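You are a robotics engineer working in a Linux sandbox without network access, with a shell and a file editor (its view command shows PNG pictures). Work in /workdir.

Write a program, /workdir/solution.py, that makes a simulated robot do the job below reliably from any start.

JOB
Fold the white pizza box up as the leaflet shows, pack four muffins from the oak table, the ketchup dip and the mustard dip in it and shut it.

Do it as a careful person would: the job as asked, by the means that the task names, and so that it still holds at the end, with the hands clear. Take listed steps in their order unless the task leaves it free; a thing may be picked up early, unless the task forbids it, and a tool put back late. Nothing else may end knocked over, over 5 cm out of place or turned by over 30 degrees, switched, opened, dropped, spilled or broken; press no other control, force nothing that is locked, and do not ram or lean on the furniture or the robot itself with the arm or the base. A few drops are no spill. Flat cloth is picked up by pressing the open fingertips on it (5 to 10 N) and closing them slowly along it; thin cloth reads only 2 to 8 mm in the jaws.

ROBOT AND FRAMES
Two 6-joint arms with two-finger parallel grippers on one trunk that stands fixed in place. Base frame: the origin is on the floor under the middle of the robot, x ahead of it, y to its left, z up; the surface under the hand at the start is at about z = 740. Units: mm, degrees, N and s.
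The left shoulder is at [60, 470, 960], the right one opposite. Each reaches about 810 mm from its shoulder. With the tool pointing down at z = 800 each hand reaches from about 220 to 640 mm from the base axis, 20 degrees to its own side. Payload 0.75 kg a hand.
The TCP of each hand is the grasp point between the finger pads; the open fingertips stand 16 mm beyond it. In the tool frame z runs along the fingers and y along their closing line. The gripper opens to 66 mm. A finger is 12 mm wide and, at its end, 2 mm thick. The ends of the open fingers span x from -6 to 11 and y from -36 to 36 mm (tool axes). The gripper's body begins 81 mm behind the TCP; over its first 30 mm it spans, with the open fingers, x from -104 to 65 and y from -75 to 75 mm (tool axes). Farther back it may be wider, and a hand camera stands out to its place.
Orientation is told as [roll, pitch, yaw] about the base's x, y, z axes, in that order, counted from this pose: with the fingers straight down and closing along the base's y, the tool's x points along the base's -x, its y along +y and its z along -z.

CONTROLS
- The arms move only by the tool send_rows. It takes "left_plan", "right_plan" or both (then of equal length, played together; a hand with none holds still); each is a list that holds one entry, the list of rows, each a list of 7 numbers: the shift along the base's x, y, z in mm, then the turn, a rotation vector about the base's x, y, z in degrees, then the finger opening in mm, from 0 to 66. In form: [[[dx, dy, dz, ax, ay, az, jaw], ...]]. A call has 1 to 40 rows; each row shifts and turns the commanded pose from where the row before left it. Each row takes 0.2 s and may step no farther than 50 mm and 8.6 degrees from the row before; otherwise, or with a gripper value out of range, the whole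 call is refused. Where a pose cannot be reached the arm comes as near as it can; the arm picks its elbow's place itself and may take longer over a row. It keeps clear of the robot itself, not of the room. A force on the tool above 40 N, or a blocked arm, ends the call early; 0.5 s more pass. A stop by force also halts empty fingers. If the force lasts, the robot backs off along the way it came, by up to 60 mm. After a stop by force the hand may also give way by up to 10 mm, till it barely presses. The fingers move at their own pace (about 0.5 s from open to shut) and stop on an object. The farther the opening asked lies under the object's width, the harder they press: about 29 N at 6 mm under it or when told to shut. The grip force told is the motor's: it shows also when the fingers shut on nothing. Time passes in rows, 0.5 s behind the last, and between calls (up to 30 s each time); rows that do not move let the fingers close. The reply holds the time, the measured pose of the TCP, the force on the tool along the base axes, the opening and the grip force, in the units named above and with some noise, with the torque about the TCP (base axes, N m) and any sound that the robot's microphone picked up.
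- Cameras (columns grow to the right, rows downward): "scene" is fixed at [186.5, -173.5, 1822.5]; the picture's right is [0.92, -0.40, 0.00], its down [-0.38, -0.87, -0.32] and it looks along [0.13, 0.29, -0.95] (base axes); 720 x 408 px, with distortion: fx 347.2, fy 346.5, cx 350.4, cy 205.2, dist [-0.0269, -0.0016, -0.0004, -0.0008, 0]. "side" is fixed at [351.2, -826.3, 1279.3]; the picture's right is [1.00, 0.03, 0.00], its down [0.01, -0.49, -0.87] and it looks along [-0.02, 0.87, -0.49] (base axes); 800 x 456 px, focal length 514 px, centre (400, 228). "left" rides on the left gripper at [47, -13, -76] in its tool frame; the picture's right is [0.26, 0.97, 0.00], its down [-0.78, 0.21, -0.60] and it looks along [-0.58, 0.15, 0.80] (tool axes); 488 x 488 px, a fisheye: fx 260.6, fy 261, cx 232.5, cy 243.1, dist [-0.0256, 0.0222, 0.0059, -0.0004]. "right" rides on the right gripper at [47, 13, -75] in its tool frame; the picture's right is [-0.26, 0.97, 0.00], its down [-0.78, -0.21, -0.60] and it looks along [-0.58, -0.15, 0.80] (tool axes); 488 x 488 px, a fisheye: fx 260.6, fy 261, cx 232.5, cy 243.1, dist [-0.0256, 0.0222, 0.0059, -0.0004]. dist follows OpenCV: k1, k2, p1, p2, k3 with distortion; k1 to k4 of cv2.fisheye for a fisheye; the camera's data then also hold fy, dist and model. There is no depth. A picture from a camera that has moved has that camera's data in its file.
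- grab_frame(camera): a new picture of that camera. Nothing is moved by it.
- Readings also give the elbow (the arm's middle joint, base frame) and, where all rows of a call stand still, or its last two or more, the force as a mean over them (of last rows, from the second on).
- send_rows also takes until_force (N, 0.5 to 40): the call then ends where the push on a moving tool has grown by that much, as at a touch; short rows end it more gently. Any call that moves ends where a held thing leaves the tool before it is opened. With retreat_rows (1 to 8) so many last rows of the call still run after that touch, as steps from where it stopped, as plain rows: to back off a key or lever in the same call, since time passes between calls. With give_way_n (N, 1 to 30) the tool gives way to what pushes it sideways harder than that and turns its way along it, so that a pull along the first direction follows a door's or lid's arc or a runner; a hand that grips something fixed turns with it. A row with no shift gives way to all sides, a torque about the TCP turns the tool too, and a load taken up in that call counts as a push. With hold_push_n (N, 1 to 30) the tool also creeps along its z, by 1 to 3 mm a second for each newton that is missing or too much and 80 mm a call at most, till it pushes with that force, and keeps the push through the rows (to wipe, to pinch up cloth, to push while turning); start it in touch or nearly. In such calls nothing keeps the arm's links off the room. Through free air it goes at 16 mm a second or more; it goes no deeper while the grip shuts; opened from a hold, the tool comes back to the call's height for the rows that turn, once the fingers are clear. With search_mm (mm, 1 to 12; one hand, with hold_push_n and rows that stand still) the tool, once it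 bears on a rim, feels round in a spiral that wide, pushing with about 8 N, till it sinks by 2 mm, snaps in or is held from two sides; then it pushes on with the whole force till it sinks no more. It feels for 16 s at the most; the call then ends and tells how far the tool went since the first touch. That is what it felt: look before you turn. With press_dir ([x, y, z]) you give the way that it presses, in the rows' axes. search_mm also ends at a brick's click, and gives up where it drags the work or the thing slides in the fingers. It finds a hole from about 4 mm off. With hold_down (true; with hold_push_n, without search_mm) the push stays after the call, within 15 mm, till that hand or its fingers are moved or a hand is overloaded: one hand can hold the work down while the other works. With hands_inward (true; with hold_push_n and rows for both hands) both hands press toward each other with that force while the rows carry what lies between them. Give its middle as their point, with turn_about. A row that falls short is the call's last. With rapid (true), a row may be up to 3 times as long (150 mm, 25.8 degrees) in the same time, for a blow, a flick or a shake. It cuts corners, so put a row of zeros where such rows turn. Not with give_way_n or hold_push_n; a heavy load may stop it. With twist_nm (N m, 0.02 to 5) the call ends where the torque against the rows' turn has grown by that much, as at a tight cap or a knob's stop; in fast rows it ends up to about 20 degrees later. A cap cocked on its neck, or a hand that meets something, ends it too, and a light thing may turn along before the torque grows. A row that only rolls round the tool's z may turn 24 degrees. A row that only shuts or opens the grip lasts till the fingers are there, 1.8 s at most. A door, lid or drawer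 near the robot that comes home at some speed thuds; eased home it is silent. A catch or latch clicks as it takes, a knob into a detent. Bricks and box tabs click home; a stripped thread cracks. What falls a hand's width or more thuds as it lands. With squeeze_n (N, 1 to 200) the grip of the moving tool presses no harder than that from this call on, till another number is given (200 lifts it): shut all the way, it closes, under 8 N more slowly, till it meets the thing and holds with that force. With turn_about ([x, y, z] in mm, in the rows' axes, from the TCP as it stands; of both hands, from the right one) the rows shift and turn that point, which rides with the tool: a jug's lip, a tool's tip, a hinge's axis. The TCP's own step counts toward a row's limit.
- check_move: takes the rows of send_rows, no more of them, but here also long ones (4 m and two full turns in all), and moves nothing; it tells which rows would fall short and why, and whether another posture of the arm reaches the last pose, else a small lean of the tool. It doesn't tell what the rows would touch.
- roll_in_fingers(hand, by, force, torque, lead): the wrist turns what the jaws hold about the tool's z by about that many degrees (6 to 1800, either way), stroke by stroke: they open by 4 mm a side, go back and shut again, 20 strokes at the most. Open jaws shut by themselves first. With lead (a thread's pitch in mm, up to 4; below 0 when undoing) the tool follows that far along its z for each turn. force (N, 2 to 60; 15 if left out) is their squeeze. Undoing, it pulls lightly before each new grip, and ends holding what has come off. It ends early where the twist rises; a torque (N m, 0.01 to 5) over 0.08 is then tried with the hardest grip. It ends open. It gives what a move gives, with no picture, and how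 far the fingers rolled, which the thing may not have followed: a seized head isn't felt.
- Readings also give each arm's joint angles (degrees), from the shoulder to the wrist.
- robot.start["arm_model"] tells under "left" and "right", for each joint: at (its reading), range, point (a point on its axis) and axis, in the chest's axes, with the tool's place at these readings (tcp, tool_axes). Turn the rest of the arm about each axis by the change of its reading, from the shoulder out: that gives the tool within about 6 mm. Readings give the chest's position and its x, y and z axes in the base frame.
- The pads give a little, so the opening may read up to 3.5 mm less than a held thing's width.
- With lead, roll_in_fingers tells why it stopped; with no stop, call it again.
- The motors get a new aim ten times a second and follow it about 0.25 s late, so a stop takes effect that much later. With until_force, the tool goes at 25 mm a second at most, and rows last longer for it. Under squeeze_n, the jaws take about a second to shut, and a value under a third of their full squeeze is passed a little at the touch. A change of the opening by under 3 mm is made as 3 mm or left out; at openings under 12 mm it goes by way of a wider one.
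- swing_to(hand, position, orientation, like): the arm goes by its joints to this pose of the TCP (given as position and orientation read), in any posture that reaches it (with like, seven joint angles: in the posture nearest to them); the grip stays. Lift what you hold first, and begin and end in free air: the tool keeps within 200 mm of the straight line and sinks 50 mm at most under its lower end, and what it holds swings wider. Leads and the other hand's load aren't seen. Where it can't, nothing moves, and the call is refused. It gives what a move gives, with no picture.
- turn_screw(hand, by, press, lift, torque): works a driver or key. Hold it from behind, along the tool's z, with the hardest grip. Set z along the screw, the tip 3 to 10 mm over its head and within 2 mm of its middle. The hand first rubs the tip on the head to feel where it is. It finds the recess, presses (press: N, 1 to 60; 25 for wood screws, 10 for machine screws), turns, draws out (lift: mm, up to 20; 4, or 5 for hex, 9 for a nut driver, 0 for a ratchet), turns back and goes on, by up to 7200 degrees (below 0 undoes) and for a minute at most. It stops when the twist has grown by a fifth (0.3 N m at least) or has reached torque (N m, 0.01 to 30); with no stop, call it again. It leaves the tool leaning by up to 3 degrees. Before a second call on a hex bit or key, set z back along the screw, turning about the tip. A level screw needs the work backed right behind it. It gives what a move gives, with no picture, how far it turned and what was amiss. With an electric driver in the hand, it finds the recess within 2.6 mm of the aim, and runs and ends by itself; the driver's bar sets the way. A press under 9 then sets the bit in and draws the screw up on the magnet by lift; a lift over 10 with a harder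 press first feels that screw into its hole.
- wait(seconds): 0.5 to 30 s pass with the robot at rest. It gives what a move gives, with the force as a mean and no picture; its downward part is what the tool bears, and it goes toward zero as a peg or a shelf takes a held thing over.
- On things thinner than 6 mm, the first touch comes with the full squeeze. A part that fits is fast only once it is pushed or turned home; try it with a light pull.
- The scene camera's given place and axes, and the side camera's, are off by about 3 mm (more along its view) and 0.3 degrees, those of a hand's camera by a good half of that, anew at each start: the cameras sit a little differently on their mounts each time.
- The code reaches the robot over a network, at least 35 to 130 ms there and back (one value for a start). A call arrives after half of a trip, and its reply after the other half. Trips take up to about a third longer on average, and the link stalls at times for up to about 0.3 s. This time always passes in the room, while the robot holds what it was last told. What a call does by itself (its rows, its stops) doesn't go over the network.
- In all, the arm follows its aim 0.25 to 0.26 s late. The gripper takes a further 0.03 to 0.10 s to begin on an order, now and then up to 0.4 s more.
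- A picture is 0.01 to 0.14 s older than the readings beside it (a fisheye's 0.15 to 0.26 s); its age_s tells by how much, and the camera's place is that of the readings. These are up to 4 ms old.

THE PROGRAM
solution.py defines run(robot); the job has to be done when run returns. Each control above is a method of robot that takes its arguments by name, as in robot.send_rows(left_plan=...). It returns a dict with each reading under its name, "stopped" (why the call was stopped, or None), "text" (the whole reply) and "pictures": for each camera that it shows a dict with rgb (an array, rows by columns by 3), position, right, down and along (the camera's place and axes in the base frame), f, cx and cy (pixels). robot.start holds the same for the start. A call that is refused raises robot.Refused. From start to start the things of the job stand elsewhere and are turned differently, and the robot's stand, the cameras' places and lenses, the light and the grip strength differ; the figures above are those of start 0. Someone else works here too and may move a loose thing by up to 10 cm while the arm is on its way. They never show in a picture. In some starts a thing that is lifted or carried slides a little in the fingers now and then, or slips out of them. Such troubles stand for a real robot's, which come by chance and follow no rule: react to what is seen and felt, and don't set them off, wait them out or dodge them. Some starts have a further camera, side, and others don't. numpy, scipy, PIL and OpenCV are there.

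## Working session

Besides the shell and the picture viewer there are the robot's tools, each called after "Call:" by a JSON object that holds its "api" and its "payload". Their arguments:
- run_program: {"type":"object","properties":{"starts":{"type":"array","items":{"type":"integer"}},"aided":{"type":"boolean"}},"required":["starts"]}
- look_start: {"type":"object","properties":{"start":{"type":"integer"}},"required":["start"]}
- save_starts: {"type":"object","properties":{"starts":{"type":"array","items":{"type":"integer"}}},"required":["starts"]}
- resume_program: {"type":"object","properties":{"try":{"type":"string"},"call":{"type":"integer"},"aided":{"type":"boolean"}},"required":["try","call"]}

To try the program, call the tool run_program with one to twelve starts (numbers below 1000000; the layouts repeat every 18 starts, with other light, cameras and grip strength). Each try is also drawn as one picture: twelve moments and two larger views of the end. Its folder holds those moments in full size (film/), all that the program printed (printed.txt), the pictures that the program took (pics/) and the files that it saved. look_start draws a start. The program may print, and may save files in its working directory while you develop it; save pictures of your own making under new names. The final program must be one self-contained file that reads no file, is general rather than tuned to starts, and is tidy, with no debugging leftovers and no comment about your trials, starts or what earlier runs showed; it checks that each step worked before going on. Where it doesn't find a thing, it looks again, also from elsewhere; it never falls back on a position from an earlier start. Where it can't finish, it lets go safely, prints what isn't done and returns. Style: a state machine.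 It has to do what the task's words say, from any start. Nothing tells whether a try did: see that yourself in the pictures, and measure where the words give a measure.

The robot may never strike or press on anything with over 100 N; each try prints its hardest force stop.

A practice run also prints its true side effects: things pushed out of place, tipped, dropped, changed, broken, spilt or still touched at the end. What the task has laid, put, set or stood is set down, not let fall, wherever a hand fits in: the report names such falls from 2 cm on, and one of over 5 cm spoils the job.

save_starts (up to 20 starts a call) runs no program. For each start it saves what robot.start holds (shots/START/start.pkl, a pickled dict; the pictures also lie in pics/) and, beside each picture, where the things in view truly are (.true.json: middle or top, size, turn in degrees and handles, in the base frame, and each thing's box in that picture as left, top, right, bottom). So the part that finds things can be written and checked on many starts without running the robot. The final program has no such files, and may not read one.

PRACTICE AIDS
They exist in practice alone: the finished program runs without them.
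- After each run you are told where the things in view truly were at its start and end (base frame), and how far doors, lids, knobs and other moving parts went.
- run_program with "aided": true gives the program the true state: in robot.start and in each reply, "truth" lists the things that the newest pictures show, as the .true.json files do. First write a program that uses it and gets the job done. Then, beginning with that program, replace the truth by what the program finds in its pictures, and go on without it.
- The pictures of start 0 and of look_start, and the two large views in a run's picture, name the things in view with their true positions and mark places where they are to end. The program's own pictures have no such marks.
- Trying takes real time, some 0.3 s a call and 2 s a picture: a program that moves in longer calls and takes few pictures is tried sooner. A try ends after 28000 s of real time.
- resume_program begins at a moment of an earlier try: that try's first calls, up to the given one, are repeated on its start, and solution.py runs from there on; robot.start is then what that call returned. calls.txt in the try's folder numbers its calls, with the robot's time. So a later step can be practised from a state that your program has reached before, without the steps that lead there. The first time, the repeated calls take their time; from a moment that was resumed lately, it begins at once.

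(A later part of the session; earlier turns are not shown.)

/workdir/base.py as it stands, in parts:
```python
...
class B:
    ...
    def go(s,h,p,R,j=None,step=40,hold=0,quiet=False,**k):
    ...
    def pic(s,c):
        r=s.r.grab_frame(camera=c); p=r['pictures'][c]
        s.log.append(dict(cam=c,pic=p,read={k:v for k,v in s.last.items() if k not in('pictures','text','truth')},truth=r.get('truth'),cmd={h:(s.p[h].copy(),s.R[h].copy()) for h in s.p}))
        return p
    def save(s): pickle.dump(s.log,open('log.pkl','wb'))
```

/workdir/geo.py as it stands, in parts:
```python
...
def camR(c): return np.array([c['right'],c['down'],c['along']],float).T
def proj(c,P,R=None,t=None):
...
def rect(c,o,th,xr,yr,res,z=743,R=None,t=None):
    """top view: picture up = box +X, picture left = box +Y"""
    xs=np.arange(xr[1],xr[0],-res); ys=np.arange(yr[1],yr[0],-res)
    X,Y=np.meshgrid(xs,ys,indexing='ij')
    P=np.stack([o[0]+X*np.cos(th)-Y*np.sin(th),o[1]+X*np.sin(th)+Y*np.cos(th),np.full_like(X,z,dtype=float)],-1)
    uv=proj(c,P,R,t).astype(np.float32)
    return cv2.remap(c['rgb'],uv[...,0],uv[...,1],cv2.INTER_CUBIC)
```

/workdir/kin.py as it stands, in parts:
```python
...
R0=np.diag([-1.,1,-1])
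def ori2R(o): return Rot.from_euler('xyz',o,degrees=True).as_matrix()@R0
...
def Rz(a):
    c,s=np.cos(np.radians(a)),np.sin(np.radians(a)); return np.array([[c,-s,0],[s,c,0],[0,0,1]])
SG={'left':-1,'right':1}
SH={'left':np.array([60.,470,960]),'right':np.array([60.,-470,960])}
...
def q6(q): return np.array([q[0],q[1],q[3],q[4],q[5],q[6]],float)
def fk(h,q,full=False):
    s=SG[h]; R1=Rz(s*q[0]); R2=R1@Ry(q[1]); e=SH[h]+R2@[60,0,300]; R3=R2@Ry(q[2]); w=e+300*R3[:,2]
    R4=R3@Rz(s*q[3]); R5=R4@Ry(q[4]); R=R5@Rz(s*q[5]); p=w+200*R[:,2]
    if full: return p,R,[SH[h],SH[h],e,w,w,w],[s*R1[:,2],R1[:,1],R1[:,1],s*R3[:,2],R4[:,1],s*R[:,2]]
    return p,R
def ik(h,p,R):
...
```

View /workdir/tmp/m.png

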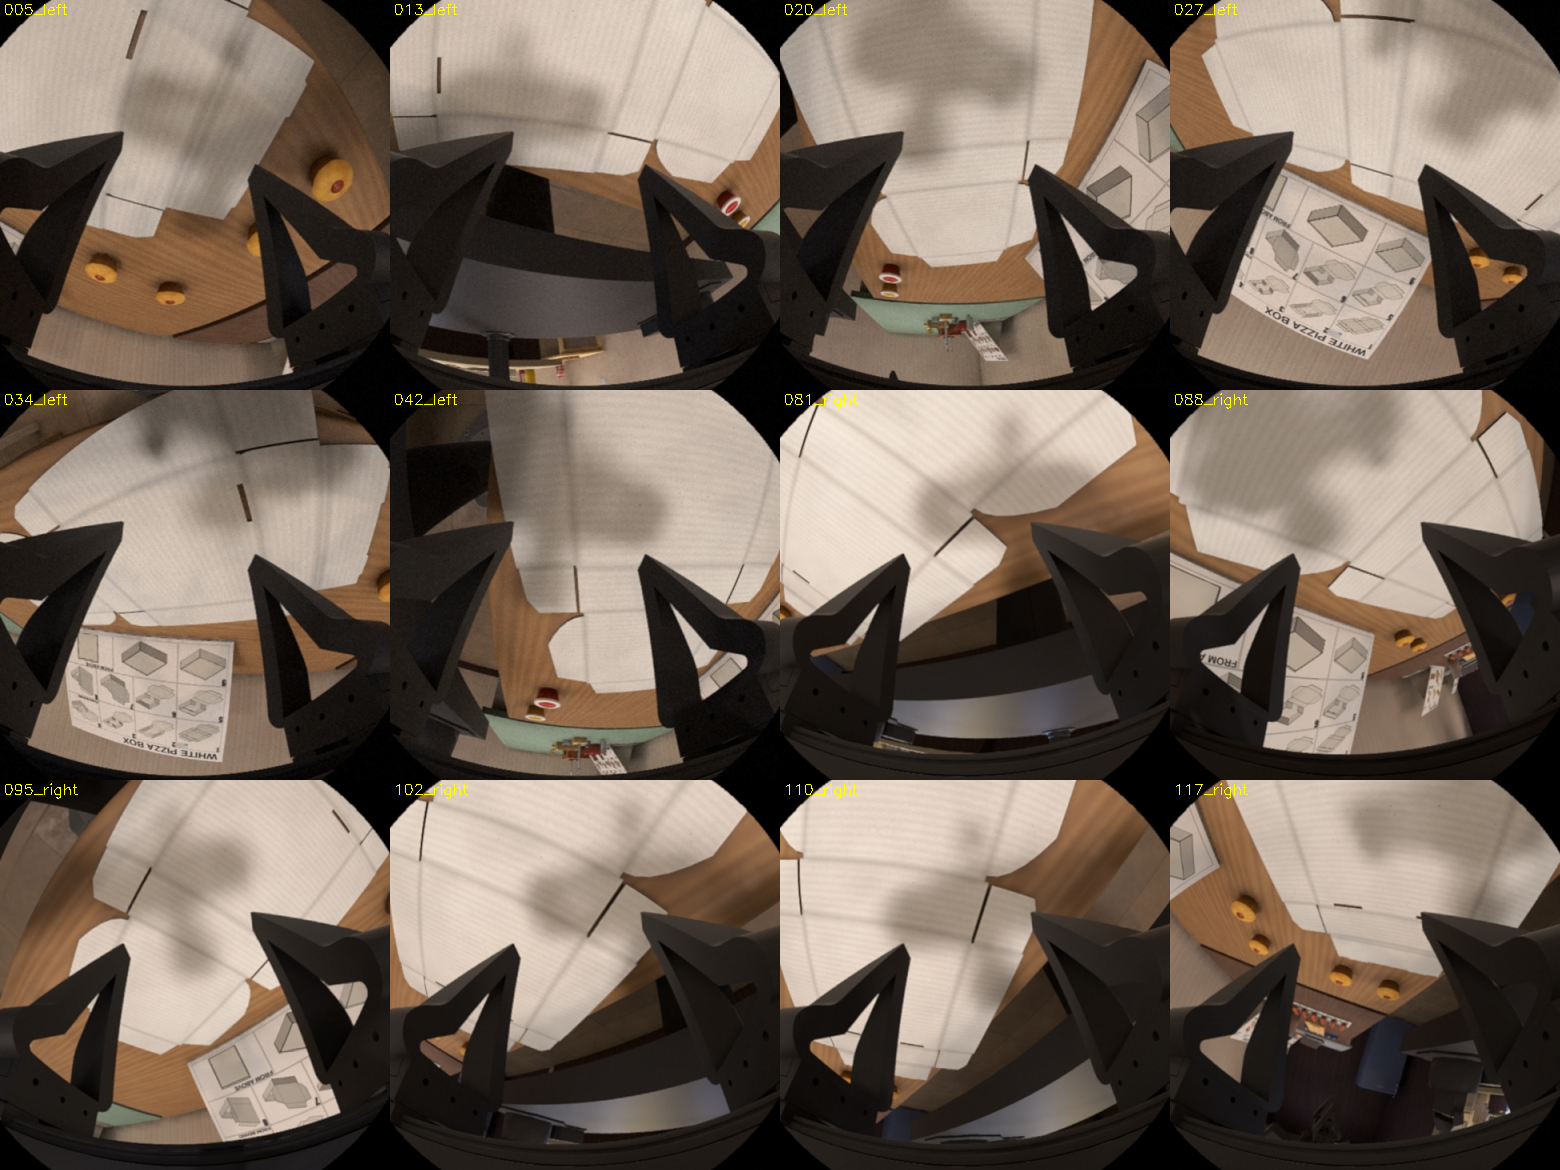

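```bash
cd /workdir; cat > fit1.py <<'E'
import pickle,sys
from geo import *
from kin import *
from scipy.ndimage import map_coordinates
HALF=[(0,214.5),(35,214.5),(35,217),(67,217),(67,214.5),(83.5,214.5),(86,160.3),(89.5,153.7),None,(91.8,152),(137,152),(147,134),(147,93.3),(149,93.3),(149,-93.3),(147,-93.3),(147,-134),(137,-152),(91.8,-152),None,
 (87,-161),(100,-166),(114,-179),(125,-197),(133,-217),(133,-311),(87,-329),(87,-336.6),(82,-337),(69,-385),(0,-385)]
def samples(half=HALF,step=4):
    P=[];N=[]
    for a,b in zip(half,half[1:]):
        if a is None or b is None: continue
        a=np.array(a,float);b=np.array(b,float);L=np.linalg.norm(b-a)
        if L<8: continue
        d=(b-a)/L; n=np.array([-d[1],d[0]])
        for t in np.linspace(2.5,L-2.5,max(2,int(L/step))):
            for s in(1,-1): P.append([s*(a+d*t)[0],(a+d*t)[1],0]);N.append([s*n[0],n[1],0])
    return np.array(P),np.array(N)
def fit(c,Pw,Nw,mask,R,t,R_0,t_0,ranges=(30,20,12,8,5,3,3)):
    rgb=cv2.GaussianBlur(c['rgb'].astype(np.float32),(0,0),0.7); Bc=rgb[...,2]
    for rg in ranges:
        uv=proj(c,Pw,R,t); T=np.cross(Nw,[0,0,1]); tg=proj(c,Pw+T,R,t)-uv; n=np.stack([tg[:,1],-tg[:,0]],1); n/=np.linalg.norm(n,axis=1)[:,None]
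        n*=np.sign(((proj(c,Pw+Nw,R,t)-uv)*n).sum(1))[:,None]
        s=np.arange(-rg-3,rg+3.01,0.5); pts=uv[:,None]+s[None,:,None]*n[:,None]
        g=lambda I:map_coordinates(I,[pts[...,1],pts[...,0]],order=1,cval=0)
        b=g(Bc); r=g(rgb[...,0]); m=g(mask.astype(np.float32))>0.99
        k=6; ins=b[:,:-2*k]; out=b[:,2*k:]; gr=(b[:,k-2:-k-2]-b[:,k+2:len(s)-k+2])/(ins+20)
        okk=m[:,:-2*k]&m[:,2*k:]&(ins>0.68*r[:,:-2*k])&(out<0.62*r[:,2*k:])&(ins>50)
        sc=np.where(okk,gr,0); i=sc.argmax(1); a=np.arange(len(i)); good=(sc[a,i]>0.1)&(i>0)&(i<sc.shape[1]-1)
        raw=(b[:,k-2:-k-2]-b[:,k+2:len(s)-k+2]); i=np.clip(i,1,sc.shape[1]-2)
        y0,y1,y2=raw[a,i-1],raw[a,i],raw[a,i+1]; off=np.clip(0.5*(y0-y2)/np.minimum(y0-2*y1+y2,-1e-3),-1,1)
        d=s[k+i]+off*0.5; tgt=uv+d[:,None]*n
        P,tgt,n=Pw[good],tgt[good],n[good]
        if len(P)<15: return None
        for it in range(4):
            def res(x): return ((proj(c,P,Rot.from_rotvec(x[:3]).as_matrix()@R,t+x[3:])-tgt)*n).sum(1)
            e=res(np.zeros(6)); J=np.stack([(res(np.eye(6)[j]*1e-4)-e)/1e-4 for j in range(6)],1)
            sg=max(0.5,rg/6); w=1/(1+(e/sg)**2)/sg**2
            pr=np.r_[Rot.from_matrix(R@R_0.T).as_rotvec(),t-t_0]; W=np.diag([1/0.03**2]*3+[1/6**2]*3)
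            H=J.T@(w[:,None]*J)+W; x=-np.linalg.solve(H,J.T@(w*e)+W@pr)
            R=Rot.from_rotvec(x[:3]).as_matrix()@R; t=t+x[3:]
    return R,t,(np.abs(e)<1).sum(),len(e),np.median(np.abs(e)),np.linalg.inv(H)
def hmask(log,h):
    mx=np.max([cv2.GaussianBlur(l['pic']['rgb'],(0,0),1).min(2) for l in log if l['cam']==h],0)
    return cv2.erode((mx>75).astype(np.uint8),np.ones((5,5)))
if __name__=='__main__':
    log=pickle.load(open('runs/003_start12/log.pkl','rb'))
    o=np.array([384.8,120.7,743]); th=16.0; Rb=Rz(th)
    P,N=samples(); Pw=o+P@Rb.T; Nw=N@Rb.T
    acc=0;cnt=0;out=[]
    M={h:hmask(log,h) for h in SG}
    np.set_printoptions(precision=1,suppress=True,linewidth=200)
    for l in log[1:-3]:
        c=l['pic'];h=l['cam'];R_0=Rot.from_matrix(camR(c)).as_matrix();t_0=np.array(c['position'])
        r=fit(c,Pw,Nw,M[h],R_0,t_0,R_0,t_0)
        if r is None: print(h,'fail');continue
        R,t,ni,n,med,C=r
        dR=R@R_0.T; p=np.array(l['read'][h+'_position']); dp=t+dR@(p-t_0)-p
        print(h,q6(l['read'][h+'_joint angles']),'rot',Rot.from_matrix(dR).as_rotvec(degrees=True),'tcp',dp,ni,n,round(med,2),np.sqrt(np.diag(C))[3:])
        if ni>0.7*n and n>80:
            out.append((h,l,R,t,C))
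            im=rect(c,o,np.radians(th),(-160,160),(-400,230),0.4,R=R,t=t).astype(float)
            c2=dict(c,rgb=np.dstack([M[h]*255]*3)); m=rect(c2,o,np.radians(th),(-160,160),(-400,230),0.4,R=R,t=t)[...,:1]>250
            xs=np.arange(160,-160,-.4);ys=np.arange(230,-400,-.4);tb=Rb.T@(t-o)
            w=(tb[2]/((xs[:,None]-tb[0])**2+(ys[None]-tb[1])**2+tb[2]**2))**4*1e8
            acc=acc+im*m*w[...,None];cnt=cnt+m*w[...,None]
    cv2.imwrite('tmp/avg.png',(acc/(cnt+1e-12))[...,::-1])
    pickle.dump(out,open('tmp/fits.pkl','wb'))
E
python3 fit1.py
```

```text
left [ 37.7  15.5 119.5  -3.   43.6  62. ] rot [ 0.2 -2.3 -3.1] tcp [-4.5  3.6 -7.4] 82 91 0.23 [1.1 0.5 0.8]
left [ 31.2  29.4  92.4  31.   48.  -81.8] rot [-0.2 -0.1 -1.6] tcp [ 0.3 -5.3  1. ] 190 210 0.25 [0.7 0.7 0.3]
left [ 45.5  22.3 107.6  -0.5  58.5  13. ] rot [ 0.1  2.  -1.8] tcp [ 5.2 -2.3  1.8] 186 217 0.3 [0.4 0.2 0.3]
left [  53.5   24.9   91.7    6.7   54.6 -114.1] rot [ 0.7  0.3 -1.1] tcp [-2.5 -2.9 -0.6] 130 146 0.19 [0.6 0.6 0.3]
left [  32.1   33.7   81.1   -1.4   72.5 -105.4] rot [-0.3  1.4 -1.5] tcp [-0.9 -2.  -1.5] 231 234 0.22 [0.3 0.3 0.5]
left [ 53.2  33.2  82.1 -10.7  50.3 -38.8] rot [ 0.3  0.8 -1.7] tcp [ 4.5  0.9 -5.3] 158 167 0.14 [0.7 0.4 0.5]
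left [ 46.7  30.4  84.3   0.7  54.1 -45.2] rot [ 0.6  0.6 -1.4] tcp [ 0.8 -3.9 -1.5] 177 195 0.3 [0.5 0.5 0.1]
left [ 49.3  11.8 114.3   2.9  58.9 -28.6] rot [ 0.2  0.9 -1.5] tcp [ 0.  -3.  -0.8] 264 319 0.25 [0.4 0.2 0.2]
left [ 66.   24.8  96.2 -36.8  39.9  74. ] rot [ 1.3  0.6 -1.1] tcp [ 9.5  4.8 -1.5] 201 232 0.23 [0.4 0.3 0.3]
left [ 61.5  28.8  93.  -26.8  33.6  85.6] rot [ 1.1  0.7 -2.1] tcp [12.   3.3 -3.7] 128 131 0.21 [1.  0.8 0.4]
left [ 49.1  19.7 100.9   4.4  65.3  45.4] rot [ 0.2  0.6 -1.7] tcp [ 0.2 -1.2 -1.4] 172 174 0.1 [0.4 0.4 0.3]
left [ 45.6  45.4  62.    0.4  73.3 -35.2] rot [ 0.4  0.9 -1.8] tcp [-0.  -3.8 -1.3] 174 193 0.33 [0.6 0.4 0.2]
left [ 58.8  12.  125.5 -21.8  26.3  57.5] rot [ 1.4 -0.2 -1. ] tcp [ 2.9 -0.4 -2.4] 206 227 0.23 [0.2 0.2 0.2]
left [44.7 34.  86.7  6.4 38.2 -5.9] rot [ 0.4  0.  -2.2] tcp [ 5.2 -4.1 -4.9] 150 169 0.33 [0.6 0.3 0.3]
left [ 35.7  12.3 114.5   3.9  45.    6.1] rot [ 0.8 -0.5 -1.1] tcp [-3.3 -4.8 -0.1] 153 165 0.21 [0.6 0.4 0.3]
left [ 57.9  34.3  85.1   1.7  59.  -33.7] rot [ 0.4  0.8 -0.8] tcp [ 0.  -2.5 -1.4] 132 187 0.31 [0.4 0.4 0.4]
left [41.7 37.  84.4 -1.1 62.2 65.6] rot [ 0.3  1.1 -1.4] tcp [ 3.9  1.8 -2.8] 85 86 0.11 [1.5 0.6 0.5]
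left [ 44.3  16.7 118.5 -13.5  35.5 104.2] rot [ 1.   1.1 -0.9] tcp [ 6.2  2.6 -2.8] 94 96 0.08 [0.7 0.2 0.2]
left [ 56.   26.8  99.2  -3.9  49.2 -48. ] rot [ 0.6  1.  -1.1] tcp [ 1.6 -0.4 -0.8] 161 213 0.35 [0.4 0.4 0.2]
left [  38.    22.   103.7    4.    50.6 -102.5] rot [ 0.1  0.8 -2. ] tcp [-0.3 -2.3 -0.8] 217 265 0.33 [0.3 0.3 0.2]
left [ 41.4  -6.1 138.4  13.1  29.6  -7.2] rot [ 0.7 -0.4 -1.4] tcp [-0.3 -3.9 -2. ] 220 235 0.2 [0.7 0.3 0.6]
left [ 44.4  19.3 118.    1.4  37.1  -2.7] rot [ 0.6  0.4 -1.4] tcp [ 0.7 -2.5 -1.4] 206 232 0.26 [0.3 0.2 0.2]
left [ 54.8  20.1 109.1  17.7  24.8 -47.7] rot [ 0.8 -0.2 -0.9] tcp [ 0.7 -5.9 -1.9] 149 210 0.39 [0.4 0.4 0.3]
left [ 55.8  -0.5 136.5 -13.5  33.2  22.5] rot [ 1.1  0.1 -1.2] tcp [ 1.8 -1.6 -2.1] 220 233 0.21 [0.3 0.2 0.4]
left [ 55.1  25.8 103.3  -1.2  51.   88.3] rot [ 0.4  0.7 -1.5] tcp [ 1.5  1.  -1.4] 130 136 0.12 [0.5 0.4 0.4]
left [ 60.4  32.1  91.9   0.4  47.2 -78.8] rot [ 0.2  0.4 -1.3] tcp [-2.6  0.2 -3.7] 74 77 0.07 [1.8 1.9 3.6]
left [57.6 32.2 93.3 -0.7 55.2 52.9] rot [ 0.7  0.5 -1.6] tcp [ 1.3 -0.3 -2.7] 180 193 0.24 [0.1 0.3 0.1]
left [ 57.8  31.3  87.4  -8.7  47.5 106.6] rot [ 1.4  0.5 -1.4] tcp [ 2.3 -0.6 -3. ] 189 204 0.16 [0.3 0.3 0.2]
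left [46.3 31.3 94.6 -3.2 67.4 67.1] rot [ 0.2  1.5 -1.2] tcp [ 5.   1.2 -2.3] 94 99 0.13 [0.9 0.3 0.4]
left [ 51.8  46.5  71.6 -29.   50.2  99.1] rot [ 2.6 -0.2 -0.2] tcp [-7.7  2.6  3.2] 72 83 0.28 [1.2 2.5 2.9]
right [  51.8   33.6   84.     5.9   58.7 -117.5] rot [ 1.2  2.8 -3.5] tcp [6.1 6.1 3.9] 112 153 0.47 [0.9 0.2 0.4]
right [49.  54.1 56.6 23.1 48.3 26.3] rot [ 2.5  0.5 -2.1] tcp [ 4.2 -3.3 -0.8] 106 110 0.22 [2.  1.6 1.3]
right [56.4 44.6 63.7  1.6 65.  12.7] rot [ 1.   2.4 -3.7] tcp [ 4.1  7.2 10.9] 154 181 0.11 [0.4 0.3 0.4]
right [ 36.3  41.   74.   21.1  56.  -46.1] rot [ 1.4  0.5 -4.3] tcp [-0.8 -0.2  2.4] 205 219 0.22 [0.6 0.1 0.1]
right [ 52.   18.  126.5 -71.4  27.9  21.1] rot [ 3.3  1.  -2.6] tcp [-4.4  4.1  1. ] 263 286 0.22 [0.2 0.1 0.3]
right [ 33.2  35.5  74.8   9.   79.3 -36.8] rot [ 0.9 -0.6 -4. ] tcp [ 1.4  1.1 -1.3] 230 282 0.38 [0.4 0.2 0.2]
right [57.9 48.8 46.5 -0.6 84.  81.7] rot [ 1.8  0.4 -3.5] tcp [-1.3 -1.1  3.9] 162 197 0.27 [0.7 0.5 0.4]
right [46.4 26.6 96.5  2.4 47.5  2.8] rot [ 2.  -0.6 -3.1] tcp [-0.1  1.2  2.2] 177 236 0.33 [0.3 0.2 0.2]
right [ 61.1  61.1  34.2  10.3  77.6 -81.3] rot [ 1.   0.7 -3.4] tcp [-0.1  2.4  5.9] 110 130 0.12 [0.9 0.9 0.9]
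right [ 55.1  37.6  79.7   4.1  54.8 -99.2] rot [ 1.1  2.4 -3.4] tcp [7.2 6.8 9.1] 142 169 0.35 [0.6 0.3 0.5]
right [54.3 36.8 79.9  3.  59.5 15.4] rot [ 1.7 -0.1 -3.1] tcp [-0.3  1.9  3.8] 158 205 0.38 [0.4 0.3 0.7]
right [51.4 40.5 67.5  0.3 80.  90.6] rot [ 0.4 -1.6 -3.1] tcp [-4.2  0.9 -3.9] 97 115 0.19 [0.7 0.4 0.9]
right [ 55.7  44.6  62.9   0.3  76.3 -83.5] rot [ 0.7  0.  -3. ] tcp [1.5 5.4 6.3] 149 182 0.29 [0.5 0.4 0.5]
right [ 52.3  32.4  78.  -11.1  58.1 -42.4] rot [ 3.  -0.2 -3.3] tcp [-1.9  0.9  0.8] 197 253 0.33 [0.5 0.2 0.3]
right [51.7 38.5 71.   0.9 70.3 18.8] rot [ 1.9 -0.9 -3.2] tcp [-2.  -0.2  0.8] 164 240 0.59 [0.5 0.3 0.4]
right [ 59.5  50.3  53.4   7.4  46.3 -66.4] rot [ 2.1  1.4 -3.2] tcp [-1.9  0.6  5.9] 131 149 0.08 [0.8 1.  0.2]
right [ 53.3  31.7  96.6   5.1  39.  -76.6] rot [ 1.2  1.1 -3.1] tcp [3.2 3.9 7.8] 153 215 0.42 [0.3 0.1 0.4]
right [  44.6   55.6   47.1   27.4   61.  -109.3] rot [ 1.2  1.  -3.5] tcp [ 0.1 -1.   5.2] 136 156 0.1 [1.3 0.9 1.2]
right [ 46.1  22.6 106.4   0.6  46.5  64.9] rot [ 1.1  0.3 -4.4] tcp [0.9 4.5 3.5] 122 136 0.23 [0.2 0.5 0.2]
right [  50.2   30.4   91.5    3.1   56.2 -101.6] rot [ 1.3  0.9 -3.1] tcp [2.9 6.1 4.1] 109 143 0.37 [0.4 0.2 0.2]
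right [ 50.2  27.2  93.5 -10.1  39.3  33. ] rot [ 2.7  0.1 -3.1] tcp [-3.3  0.1  2.4] 106 137 0.34 [0.5 0.4 0.4]
right [54.6 27.1 94.6 -0.9 41.   6.9] rot [ 2.8 -0.  -2.9] tcp [-1.   0.5  1.6] 176 221 0.37 [0.2 0.2 0.3]
right [ 56.9  47.4  62.6   8.3  48.4 -83.8] rot [ 1.9  1.1 -3.5] tcp [-0.8  0.9  5.7] 144 158 0.09 [0.7 0.6 0.1]
right [  45.    42.3   77.    23.1   57.7 -175.1] rot [-0.9  1.5 -2.7] tcp [10.1  8.  10.3] 95 116 0.32 [0.7 0.7 1.6]
right [  45.    42.3   77.1   23.    58.1 -175.4] rot [-0.9  1.4 -2.8] tcp [10.9  8.7 10.2] 92 115 0.29 [0.7 0.7 1.6]
right [  63.3   69.9   25.9   22.    59.2 -168.9] rot [-0.7  2.4 -2. ] tcp [ 6.3  2.2 13.1] 107 111 0.1 [1.  1.4 0.5]
right [  50.4   50.8   56.7   18.5   56.7 -126.8] rot [ 1.3  0.7 -3.7] tcp [-1.1  1.   5.7] 147 170 0.11 [0.5 0.5 0.2][ WARN:0@14.756] global loadsave.cpp:1063 imwrite_ Unsupported depth image for selected encoder is fallbacked to CV_8U.
```

View /workdir/tmp/avg.png

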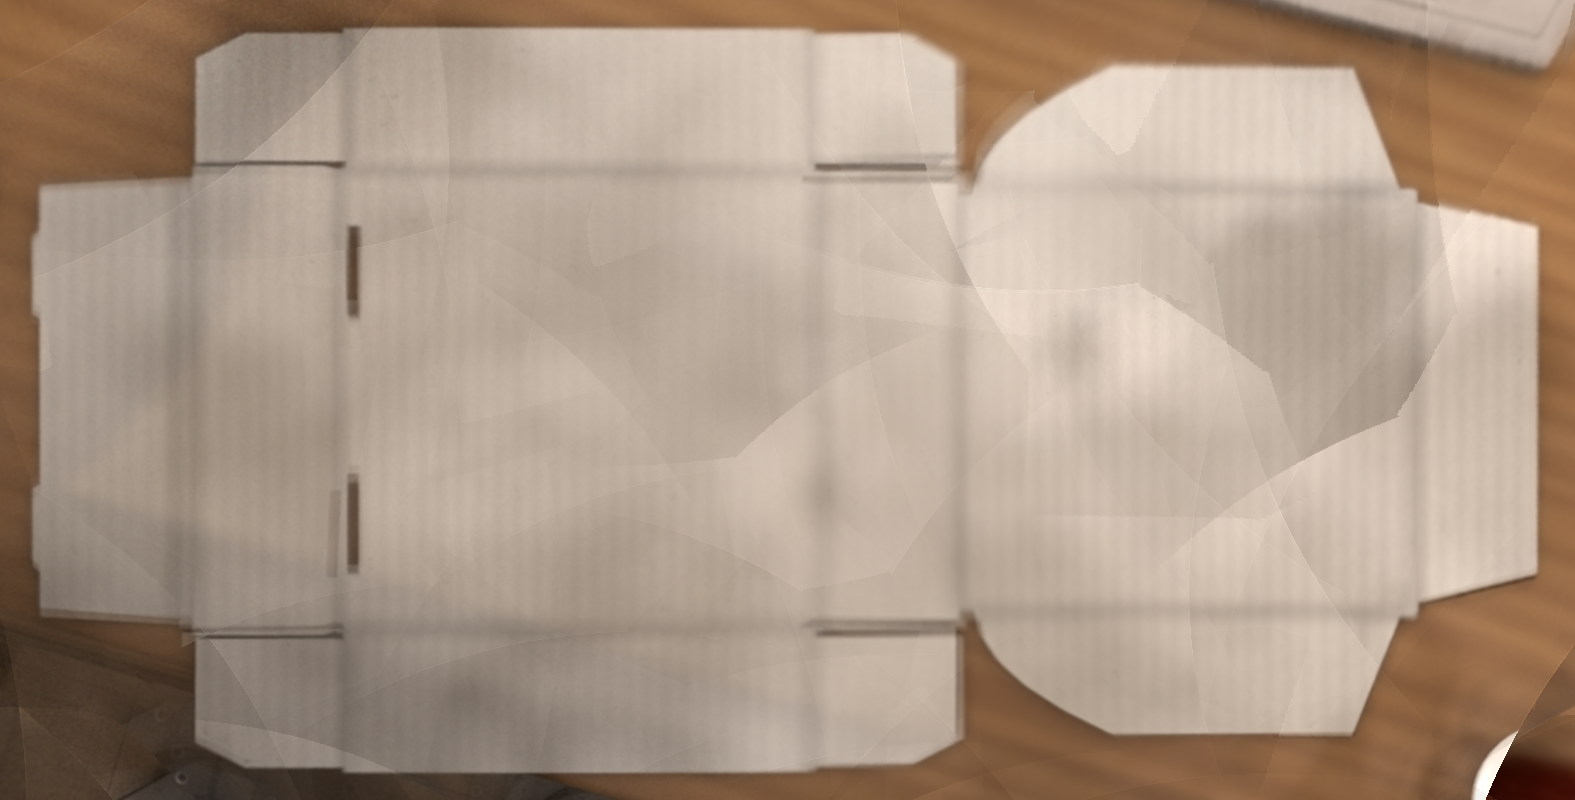

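```bash
cd /workdir; cat > fit2.py <<'E'
import pickle,sys
from geo import *
from kin import *
from scipy.ndimage import map_coordinates
from scipy.optimize import least_squares
# segments (x0,y0,x1,y1,kind) kind 0: edge with card on the right hand; 1: dark line
PAR=dict(iy=214,ty=217.2,t0=33,t1=67,ix=86,ix2=89.2,ey=151.8,ex=146.8,c1=136.8,c2=131.8,sx=148.8,wx=134,w0=-215,w1=-311.5,w2=-329.6,fx0=79.2,fx1=69.6,fy=-384.8,s1=94.6,s2=93.2,sl=88.6,sl0=31,sl1=69,a1=-166,a2=-180,a3=-195)
def segs(p):
    g=lambda k:p[k]
    S=[(0,g('iy'),g('t0'),g('iy')),(g('t0'),g('ty'),g('t1'),g('ty')),(g('t1'),g('iy'),g('ix'),g('iy')),(g('ix'),g('iy'),g('ix2'),160.3),(96,g('ey'),g('c1'),g('ey')),(g('c1'),g('ey'),g('ex'),g('c2')),(g('ex'),g('c2'),g('ex'),94),(g('sx'),93,g('sx'),-93),
     (g('ex'),-94,g('ex'),-g('c2')),(g('ex'),-g('c2'),g('c1'),-g('ey')),(g('c1'),-g('ey'),98,-g('ey')),(99,g('a1'),113,g('a2')),(113,g('a2'),123,g('a3')),(123,g('a3'),g('wx'),g('w0')),(g('wx'),g('w0'),g('wx'),g('w1')),(g('wx'),g('w1'),88,g('w2')),(g('fx0'),-337,g('fx1'),g('fy')),(g('fx1'),g('fy'),0,g('fy'))]
    S=[(*s,0) for s in S]+[(g('s1'),150,g('s1'),96,1),(g('s2'),-96,g('s2'),-150,1),(g('sl0'),g('sl'),g('sl1'),g('sl'),1)]
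    return np.array(S)
S0=segs(PAR); IDX=[];TT=[];SS=[]
for i,s in enumerate(S0):
    L=np.hypot(s[2]-s[0],s[3]-s[1])
    for t in np.linspace(2.5/L,1-2.5/L,max(2,int(L/4))):
        for sg in(1,-1): IDX.append(i);TT.append(t);SS.append(sg)
IDX=np.array(IDX);TT=np.array(TT);SS=np.array(SS);KIND=S0[IDX,4]
def samples(p):
    S=segs(p)[IDX]; a=S[:,:2];d=S[:,2:4]-a; P=a+d*TT[:,None]; d=d/np.linalg.norm(d,axis=1)[:,None]
    return np.c_[P[:,0]*SS,P[:,1],0*TT],np.c_[-d[:,1]*SS,d[:,0],0*TT]
def assoc(c,rgb,Pw,Nw,mask,R,t,rg):
    Bc=rgb[...,2]
    uv=proj(c,Pw,R,t); T=np.cross(Nw,[0,0,1]); tg=proj(c,Pw+T,R,t)-uv; n=np.stack([tg[:,1],-tg[:,0]],1); n/=np.linalg.norm(n,axis=1)[:,None]
    n*=np.sign(((proj(c,Pw+Nw,R,t)-uv)*n).sum(1))[:,None]
    s=np.arange(-rg-5,rg+5.01,0.5); pts=uv[:,None]+s[None,:,None]*n[:,None]
    g=lambda I:map_coordinates(I,[pts[...,1],pts[...,0]],order=1,cval=0)
    b=g(Bc); r=g(rgb[...,0]); m=g(mask.astype(np.float32))>0.99
    K=10; W=lambda A,o:A[:,K+o:len(s)-K+o]
    raw=W(b,-2)-W(b,2); okk=W(m,-6)&W(m,6)&(W(b,-6)>0.68*W(r,-6))&(W(b,6)<0.62*W(r,6))&(W(b,-6)>50)
    from scipy.ndimage import gaussian_filter1d
    bs=gaussian_filter1d(b,3,axis=1)
    raw2=np.minimum(W(b,-10),W(b,10))-W(bs,0); ok2=W(m,-10)&W(m,10)&(W(b,-10)>0.68*W(r,-10))&(W(b,10)>0.68*W(r,10))
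    k1=KIND[:,None]==1
    sc=np.where(k1,np.where(ok2,raw2,0),np.where(okk,raw,0))/(W(b,-6)+20); raw=np.where(k1,-W(bs,0),raw)
    i=sc.argmax(1); a=np.arange(len(i)); good=(sc[a,i]>0.1)&(i>0)&(i<sc.shape[1]-1); i=np.clip(i,1,sc.shape[1]-2)
    y0,y1,y2=raw[a,i-1],raw[a,i],raw[a,i+1]; off=np.clip(0.5*(y0-y2)/np.minimum(y0-2*y1+y2,-1e-3),-1,1)
    d=s[K+i]+off*0.5
    return good,uv+d[:,None]*n,n
def solve(c,P,tgt,n,R,t,R_0,t_0,sg):
    for it in range(4):
        def res(x): return ((proj(c,P,Rot.from_rotvec(x[:3]).as_matrix()@R,t+x[3:])-tgt)*n).sum(1)
        e=res(np.zeros(6)); J=np.stack([(res(np.eye(6)[j]*1e-4)-e)/1e-4 for j in range(6)],1)
        w=1/(1+(e/sg)**2)/sg**2
        pr=np.r_[Rot.from_matrix(R@R_0.T).as_rotvec(),t-t_0]; W=np.diag([1/0.03**2]*3+[1/6**2]*3)
        H=J.T@(w[:,None]*J)+W; x=-np.linalg.solve(H,J.T@(w*e)+W@pr)
        R=Rot.from_rotvec(x[:3]).as_matrix()@R; t=t+x[3:]
    return R,t,e,J,w,H
if __name__=='__main__':
    from fit1 import hmask
    log=pickle.load(open('runs/003_start12/log.pkl','rb'))
    o=np.array([384.8,120.7,743]); th=16.0; Rb=Rz(th); M={h:hmask(log,h) for h in SG}
    np.set_printoptions(precision=1,suppress=True,linewidth=200)
    V=[]
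    for l in log[1:-3]:
        c=l['pic'];R=Rot.from_matrix(camR(c)).as_matrix();t=np.array(c['position'])
        p=np.array(l['read'][l['cam']+'_position']); dR=Rot.from_rotvec([.6,.6,-1.4] if l['cam']=='left' else [1.5,.5,-3.3],degrees=True).as_matrix()
        R=dR@R;t=p+dR@(t-p)
        V.append(dict(l=l,c=c,rgb=cv2.GaussianBlur(c['rgb'].astype(np.float32),(0,0),0.7),R=R,t=t,R0=R,t0=t))
    p=dict(PAR); keys=list(p)
    for rg in (20,12,8,5,3,3,2,2,2):
        P,N=samples(p); Pw=o+P@Rb.T; Nw=N@Rb.T; HH=np.eye(len(keys))*1.0; gg=np.array([p[k]-PAR[k] for k in keys])*1.0
        dP=[(samples({**p,k:p[k]+.01})[0]-P)@Rb.T for k in keys]; med=[]
        for v in V:
            g,tgt,n=assoc(v['c'],v['rgb'],Pw,Nw,M[v['l']['cam']],v['R'],v['t'],rg)
            v['R'],v['t'],e,J,w,H=solve(v['c'],Pw[g],tgt[g],n[g],v['R'],v['t'],v['R0'],v['t0'],max(.4,rg/6))
            v.update(H=H,P=Pw[g],tgt=tgt[g],n=n[g],e=e); med.append(np.median(np.abs(e)))
            u=proj(v['c'],Pw[g],v['R'],v['t']); Jp=np.stack([((proj(v['c'],Pw[g]+d[g],v['R'],v['t'])-u)*n[g]).sum(1)/.01 for d in dP],1)
            Bm=Jp.T@(w[:,None]*J); HH+=Jp.T@(w[:,None]*Jp)-Bm@np.linalg.solve(H,Bm.T); gg+=Jp.T@(w*e)
        if rg<=5:
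            i=keys.index('sx');HH[i,i]+=1e7; i=keys.index('fy');HH[i,i]+=1e7
            x=-np.linalg.solve(HH,gg); p={k:p[k]+x[i] for i,k in enumerate(keys)}
        print(rg,np.mean(med))
    print({k:round(float(x),1) for k,x in p.items()})
    for v in V: v.pop('rgb')
    pickle.dump(V,open('tmp/fits.pkl','wb'))
E
python3 fit2.py
cat > fit3.py <<'E'
import pickle
from geo import *
from kin import *
from scipy.optimize import least_squares
np.set_printoptions(precision=2,suppress=True,linewidth=200)
V=pickle.load(open('tmp/fits.pkl','rb'))
def grav(h,q):
    p,R,pts,ax=fk(h,q,True); e,w=pts[2],pts[3]
    ms=[((SH[h]+e)/2,.8,1),((e+w)/2,.6,2),(w+R[:,2]*70,1.0,4)]
    return np.array([sum(np.dot(np.cross((c-pts[j])/1e3,[0,0,-9.8*m]),ax[j]) for c,m,k in ms if k>=j) for j in range(6)])
for h in SG:
    U=[v for v in V if v['l']['cam']==h and (np.abs(v['e'])<1).mean()>.8]
    for v in U:
        r=v['l']['read']; p=np.array(r[h+'_position']); R=ori2R(r[h+'_orientation']); v['q']=ik(h,p,R); v['g']=grav(h,v['q'])
        Rc=Rot.from_matrix(camR(v['c'])).as_matrix(); v['m']=(R.T@Rc,R.T@(np.array(v['c']['position'])-p))
        v['s']=np.tanh((ik(h,*v['l']['cmd'][h])-v['q'])/0.3) if ik(h,*v['l']['cmd'][h]) is not None else np.zeros(6)
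        v['L']=np.linalg.cholesky(np.linalg.inv(np.linalg.inv(v['H'])*4+np.diag([.002**2]*3+[.4**2]*3))).T
    def pred(x,v):
        q=v['q']+x[:6]+x[6:12]*v['g']+x[12:18]*v['s']
        p,R=fk(h,q); Rb=Rot.from_rotvec(x[18:21],degrees=True).as_matrix(); p=SH[h]+Rb@(p-SH[h])+x[21:24]; R=Rb@R
        p=p+R@x[27:30]; R=R@Rot.from_rotvec(x[24:27],degrees=True).as_matrix()
        return R@v['m'][0],p+R@v['m'][1]
    def err(x,v):
        R,t=pred(x,v); return np.r_[Rot.from_matrix(R@v['R'].T).as_rotvec(),t-v['t']]
    for name,idx in [('off',range(6)),('off+base',[*range(6),*range(18,24)]),('off+base+tool',[*range(6),*range(18,30)]),('+grav',[*range(12),*range(18,30)]),('all',range(30))]:
        idx=list(idx); sd=np.array([3]*6+[1]*6+[1]*6+[2]*3+[15]*3+[2]*3+[3]*3)[idx]
        def full(y): x=np.zeros(30);x[idx]=y;return x
        r=least_squares(lambda y:np.r_[np.concatenate([v['L']@err(full(y),v) for v in U]),y/sd],np.zeros(len(idx)),loss='soft_l1',f_scale=2)
        E=np.array([err(full(r.x),v) for v in U]); E[:,:3]*=57.3
        print(h,len(U),name,round(r.cost),'mad',np.median(np.abs(E),0)*1.5); print('   ',r.x)
E
python3 fit3.py
```

```text
20 0.32175763781833466
12 0.29298762310401366
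8 0.26871469111751517
5 0.23958188368930192
3 0.11819138509849939
3 0.10606384181521336
2 0.09292250204755363
2 0.09104210429987133
2 0.09053733787412159
{'iy': 216.0, 'ty': 218.9, 't0': 33.0, 't1': 67.0, 'ix': 86.1, 'ix2': 88.9, 'ey': 153.6, 'ex': 146.8, 'c1': 136.7, 'c2': 133.4, 'sx': 148.8, 'wx': 136.0, 'w0': -213.6, 'w1': -310.8, 'w2': -329.7, 'fx0': 82.2, 'fx1': 70.6, 'fy': -384.8, 's1': 94.0, 's2': 93.5, 'sl': 90.6, 'sl0': 31.0, 'sl1': 69.0, 'a1': -163.0, 'a2': -175.1, 'a3': -189.2}
left 30 off 149 mad [0.06 0.14 0.08 1.62 1.21 0.5 ]
    [-0.3   0.62 -0.87  0.57  1.07 -2.09]
left 30 off+base 135 mad [0.07 0.14 0.09 1.43 1.22 0.47]
    [-0.11  0.44 -0.7   0.73  1.2  -2.04  0.   -0.21  0.05  1.39  0.09 -1.66]
left 30 off+base+tool 23 mad [0.07 0.08 0.07 0.4  0.27 0.25]
    [-0.12  0.15 -0.2   0.72  0.82 -1.42  0.12 -0.06  0.05  1.59 -0.25  1.46 -0.07 -0.07  0.62 -1.71 -0.31  1.96]
left 30 +grav 21 mad [0.07 0.08 0.07 0.45 0.22 0.21]
    [-0.12 -0.04  0.01  0.72  0.85 -1.42  0.    0.02 -0.07 -0.25  0.13  0.    0.17 -0.02  0.05  1.61 -0.21  1.02 -0.07 -0.06  0.62 -1.69 -0.32  1.77]
left 30 all 20 mad [0.08 0.08 0.05 0.39 0.25 0.19]
    [-0.12 -0.05 -0.03  0.74  0.89 -1.43  0.    0.02 -0.08 -0.14  0.09  0.    0.03  0.    0.02 -0.01 -0.01  0.05  0.18 -0.03  0.05  1.58 -0.07  0.82 -0.08 -0.04  0.63 -1.47 -0.25  1.78]
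right 27 off 169 mad [0.17 0.28 0.13 0.66 2.1  0.6 ]
    [ 0.14 -0.99  1.22  0.71 -1.69  3.42]
right 27 off+base 82 mad [0.07 0.21 0.09 0.81 1.12 0.73]
    [-0.2  -0.   -0.41  0.45 -1.17  3.15  0.17  0.19 -0.09 -6.81 -1.98  0.44]
right 27 off+base+tool 30 mad [0.05 0.07 0.07 0.45 0.41 0.44]
    [-0.2   0.09 -0.43  0.47 -1.12  2.21  0.18  0.08 -0.09 -7.22 -1.3  -1.47 -0.02 -0.15  0.95  0.17 -1.14 -2.02]
right 27 +grav 27 mad [0.09 0.08 0.07 0.4  0.42 0.38]
    [-0.23  0.14 -0.89  0.5  -1.21  2.17 -0.   -0.03  0.19 -0.12  0.05  0.    0.1   0.12 -0.1  -7.15 -0.76 -1.49 -0.02 -0.16  0.93  0.13 -1.14 -1.99]
right 27 all 25 mad [0.08 0.08 0.06 0.36 0.36 0.37]
    [-0.23  0.14 -0.87  0.49 -1.2   2.15  0.   -0.03  0.17 -0.14  0.05  0.    0.01  0.01 -0.01  0.02  0.01  0.04  0.11  0.12 -0.1  -7.23 -0.77 -1.43 -0.04 -0.16  0.93  0.12 -1.11 -1.93]
```

```bash
cd /workdir
python3 - <<'E'
import pickle
from geo import *
from kin import *
from fit1 import hmask
log=pickle.load(open('runs/003_start12/log.pkl','rb'));M={h:hmask(log,h) for h in SG}
V=pickle.load(open('tmp/fits.pkl','rb'))
o=np.array([384.8,120.7,743]); th=16.0; Rb=Rz(th);acc=cnt=0
xs=np.arange(160,-160,-.4);ys=np.arange(230,-400,-.4)
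for v in V:
    c,R,t=v['c'],v['R'],v['t'];h=v['l']['cam']
    im=rect(c,o,np.radians(th),(-160,160),(-400,230),0.4,R=R,t=t).astype(float)
    c2=dict(c,rgb=np.dstack([M[h]*255]*3)); m=rect(c2,o,np.radians(th),(-160,160),(-400,230),0.4,R=R,t=t)[...,:1]>250
    tb=Rb.T@(t-o); w=(tb[2]/((xs[:,None]-tb[0])**2+(ys[None]-tb[1])**2+tb[2]**2))**3*1e8
    acc=acc+im*m*w[...,None];cnt=cnt+m*w[...,None]
A=acc/(cnt+1e-12); cv2.imwrite('tmp/avg.png',A[...,::-1].astype(np.uint8))
from scipy.ndimage import gaussian_filter1d as gf
from scipy.signal import find_peaks
def dips(pr,ax):
    d=gf(pr,25)-gf(pr,5); return [round(ax[i],1) for i in find_peaks(d,height=2.5)[0]]
print('Y creases',dips(A[340:460,:,1].mean(0),ys))
print('X creases base',dips(A[:,420:760,1].mean(1),xs))
print('X creases lid',dips(A[:,1150:1330,1].mean(1),xs))
print('Y creases side',dips(A[60:140,:,1].mean(0),ys))
E
```

```text
Y creases [np.float64(219.6), np.float64(161.6), np.float64(153.6), np.float64(96.8), np.float64(-97.6), np.float64(-154.0), np.float64(-201.6), np.float64(-207.2), np.float64(-335.6), np.float64(-388.4)]
X creases base [np.float64(152.4), np.float64(91.2), np.float64(-91.6), np.float64(-152.8)]
X creases lid [np.float64(140.0), np.float64(86.0), np.float64(-86.8), np.float64(-139.2)]
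Y creases side [np.float64(157.2), np.float64(125.6), np.float64(92.8), np.float64(50.8), np.float64(45.6), np.float64(-93.2), np.float64(-157.2), np.float64(-324.0)]
```

View /workdir/tmp/avg.png

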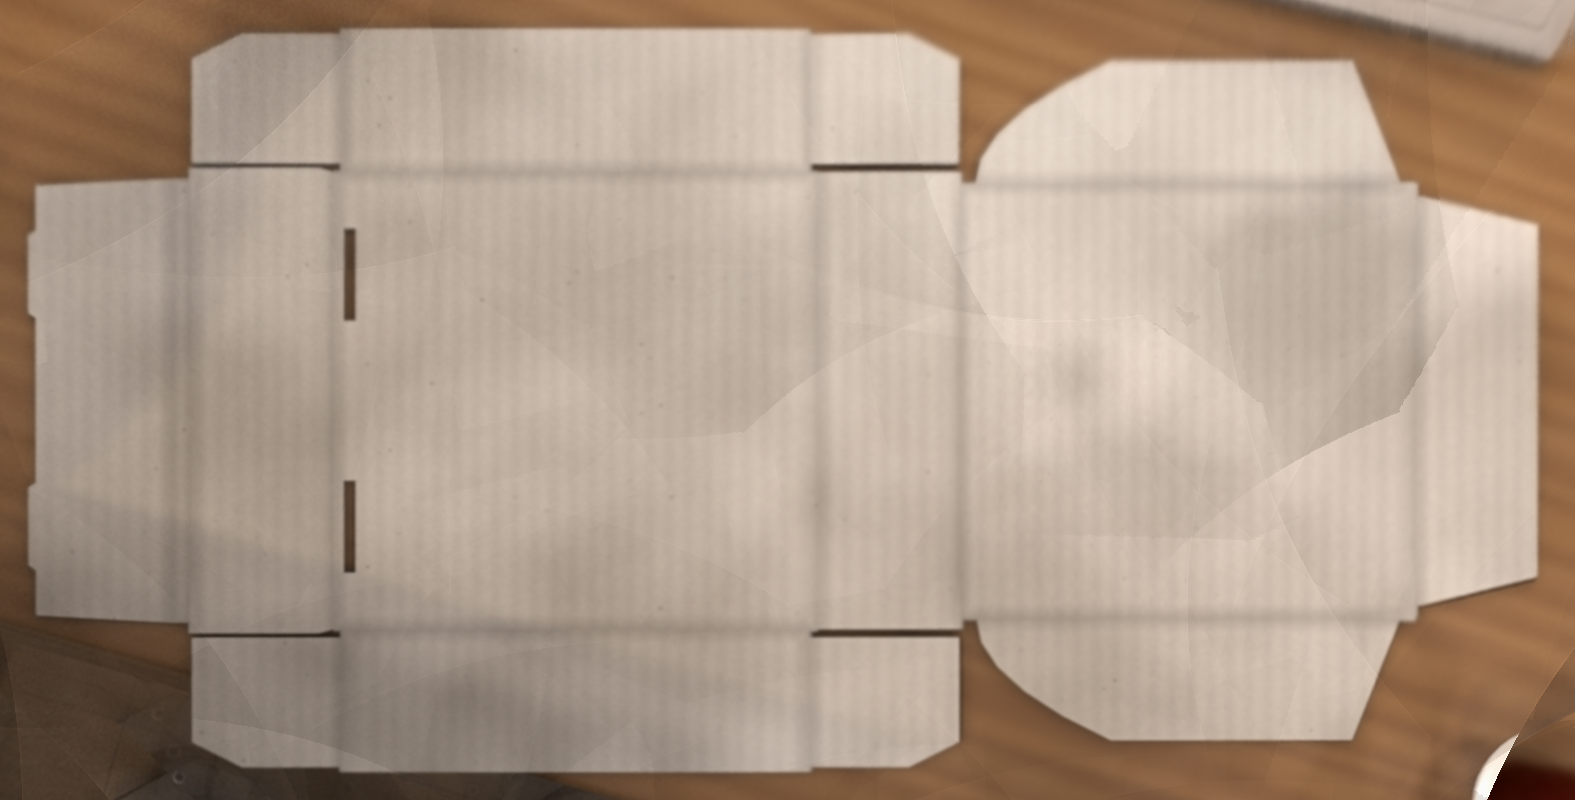

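```bash
cd /workdir
cat > exp.py <<'E'
def run(robot):
    b=B(robot)
    c=robot.start['pictures']['side']; al=np.array(c['along']); dn=np.array(c['down']); rt=np.array(c['right'])
    Rs=np.array([-rt,al,dn]).T
    if np.linalg.det(Rs)<0: Rs[:,0]*=-1
    b.go('left',[330,480,1000],R0)
    p=np.array(c['position'])+al*400+dn*40
    print(ik('right',p,Rs))
    b.go('right',[350,-400,1000],R0)
    for a,j in((0,66),(45,66),(90,66),(90,0),(45,0),(0,0),(-45,0),(-90,0),(-90,30)):
        b.go('right',p,Rs@Rz(a),j=j,hold=5); b.pic('side'); b.pic('right')
    b.save()
E
cat kin.py base.py exp.py > solution.py
```

```text
(no output)
```

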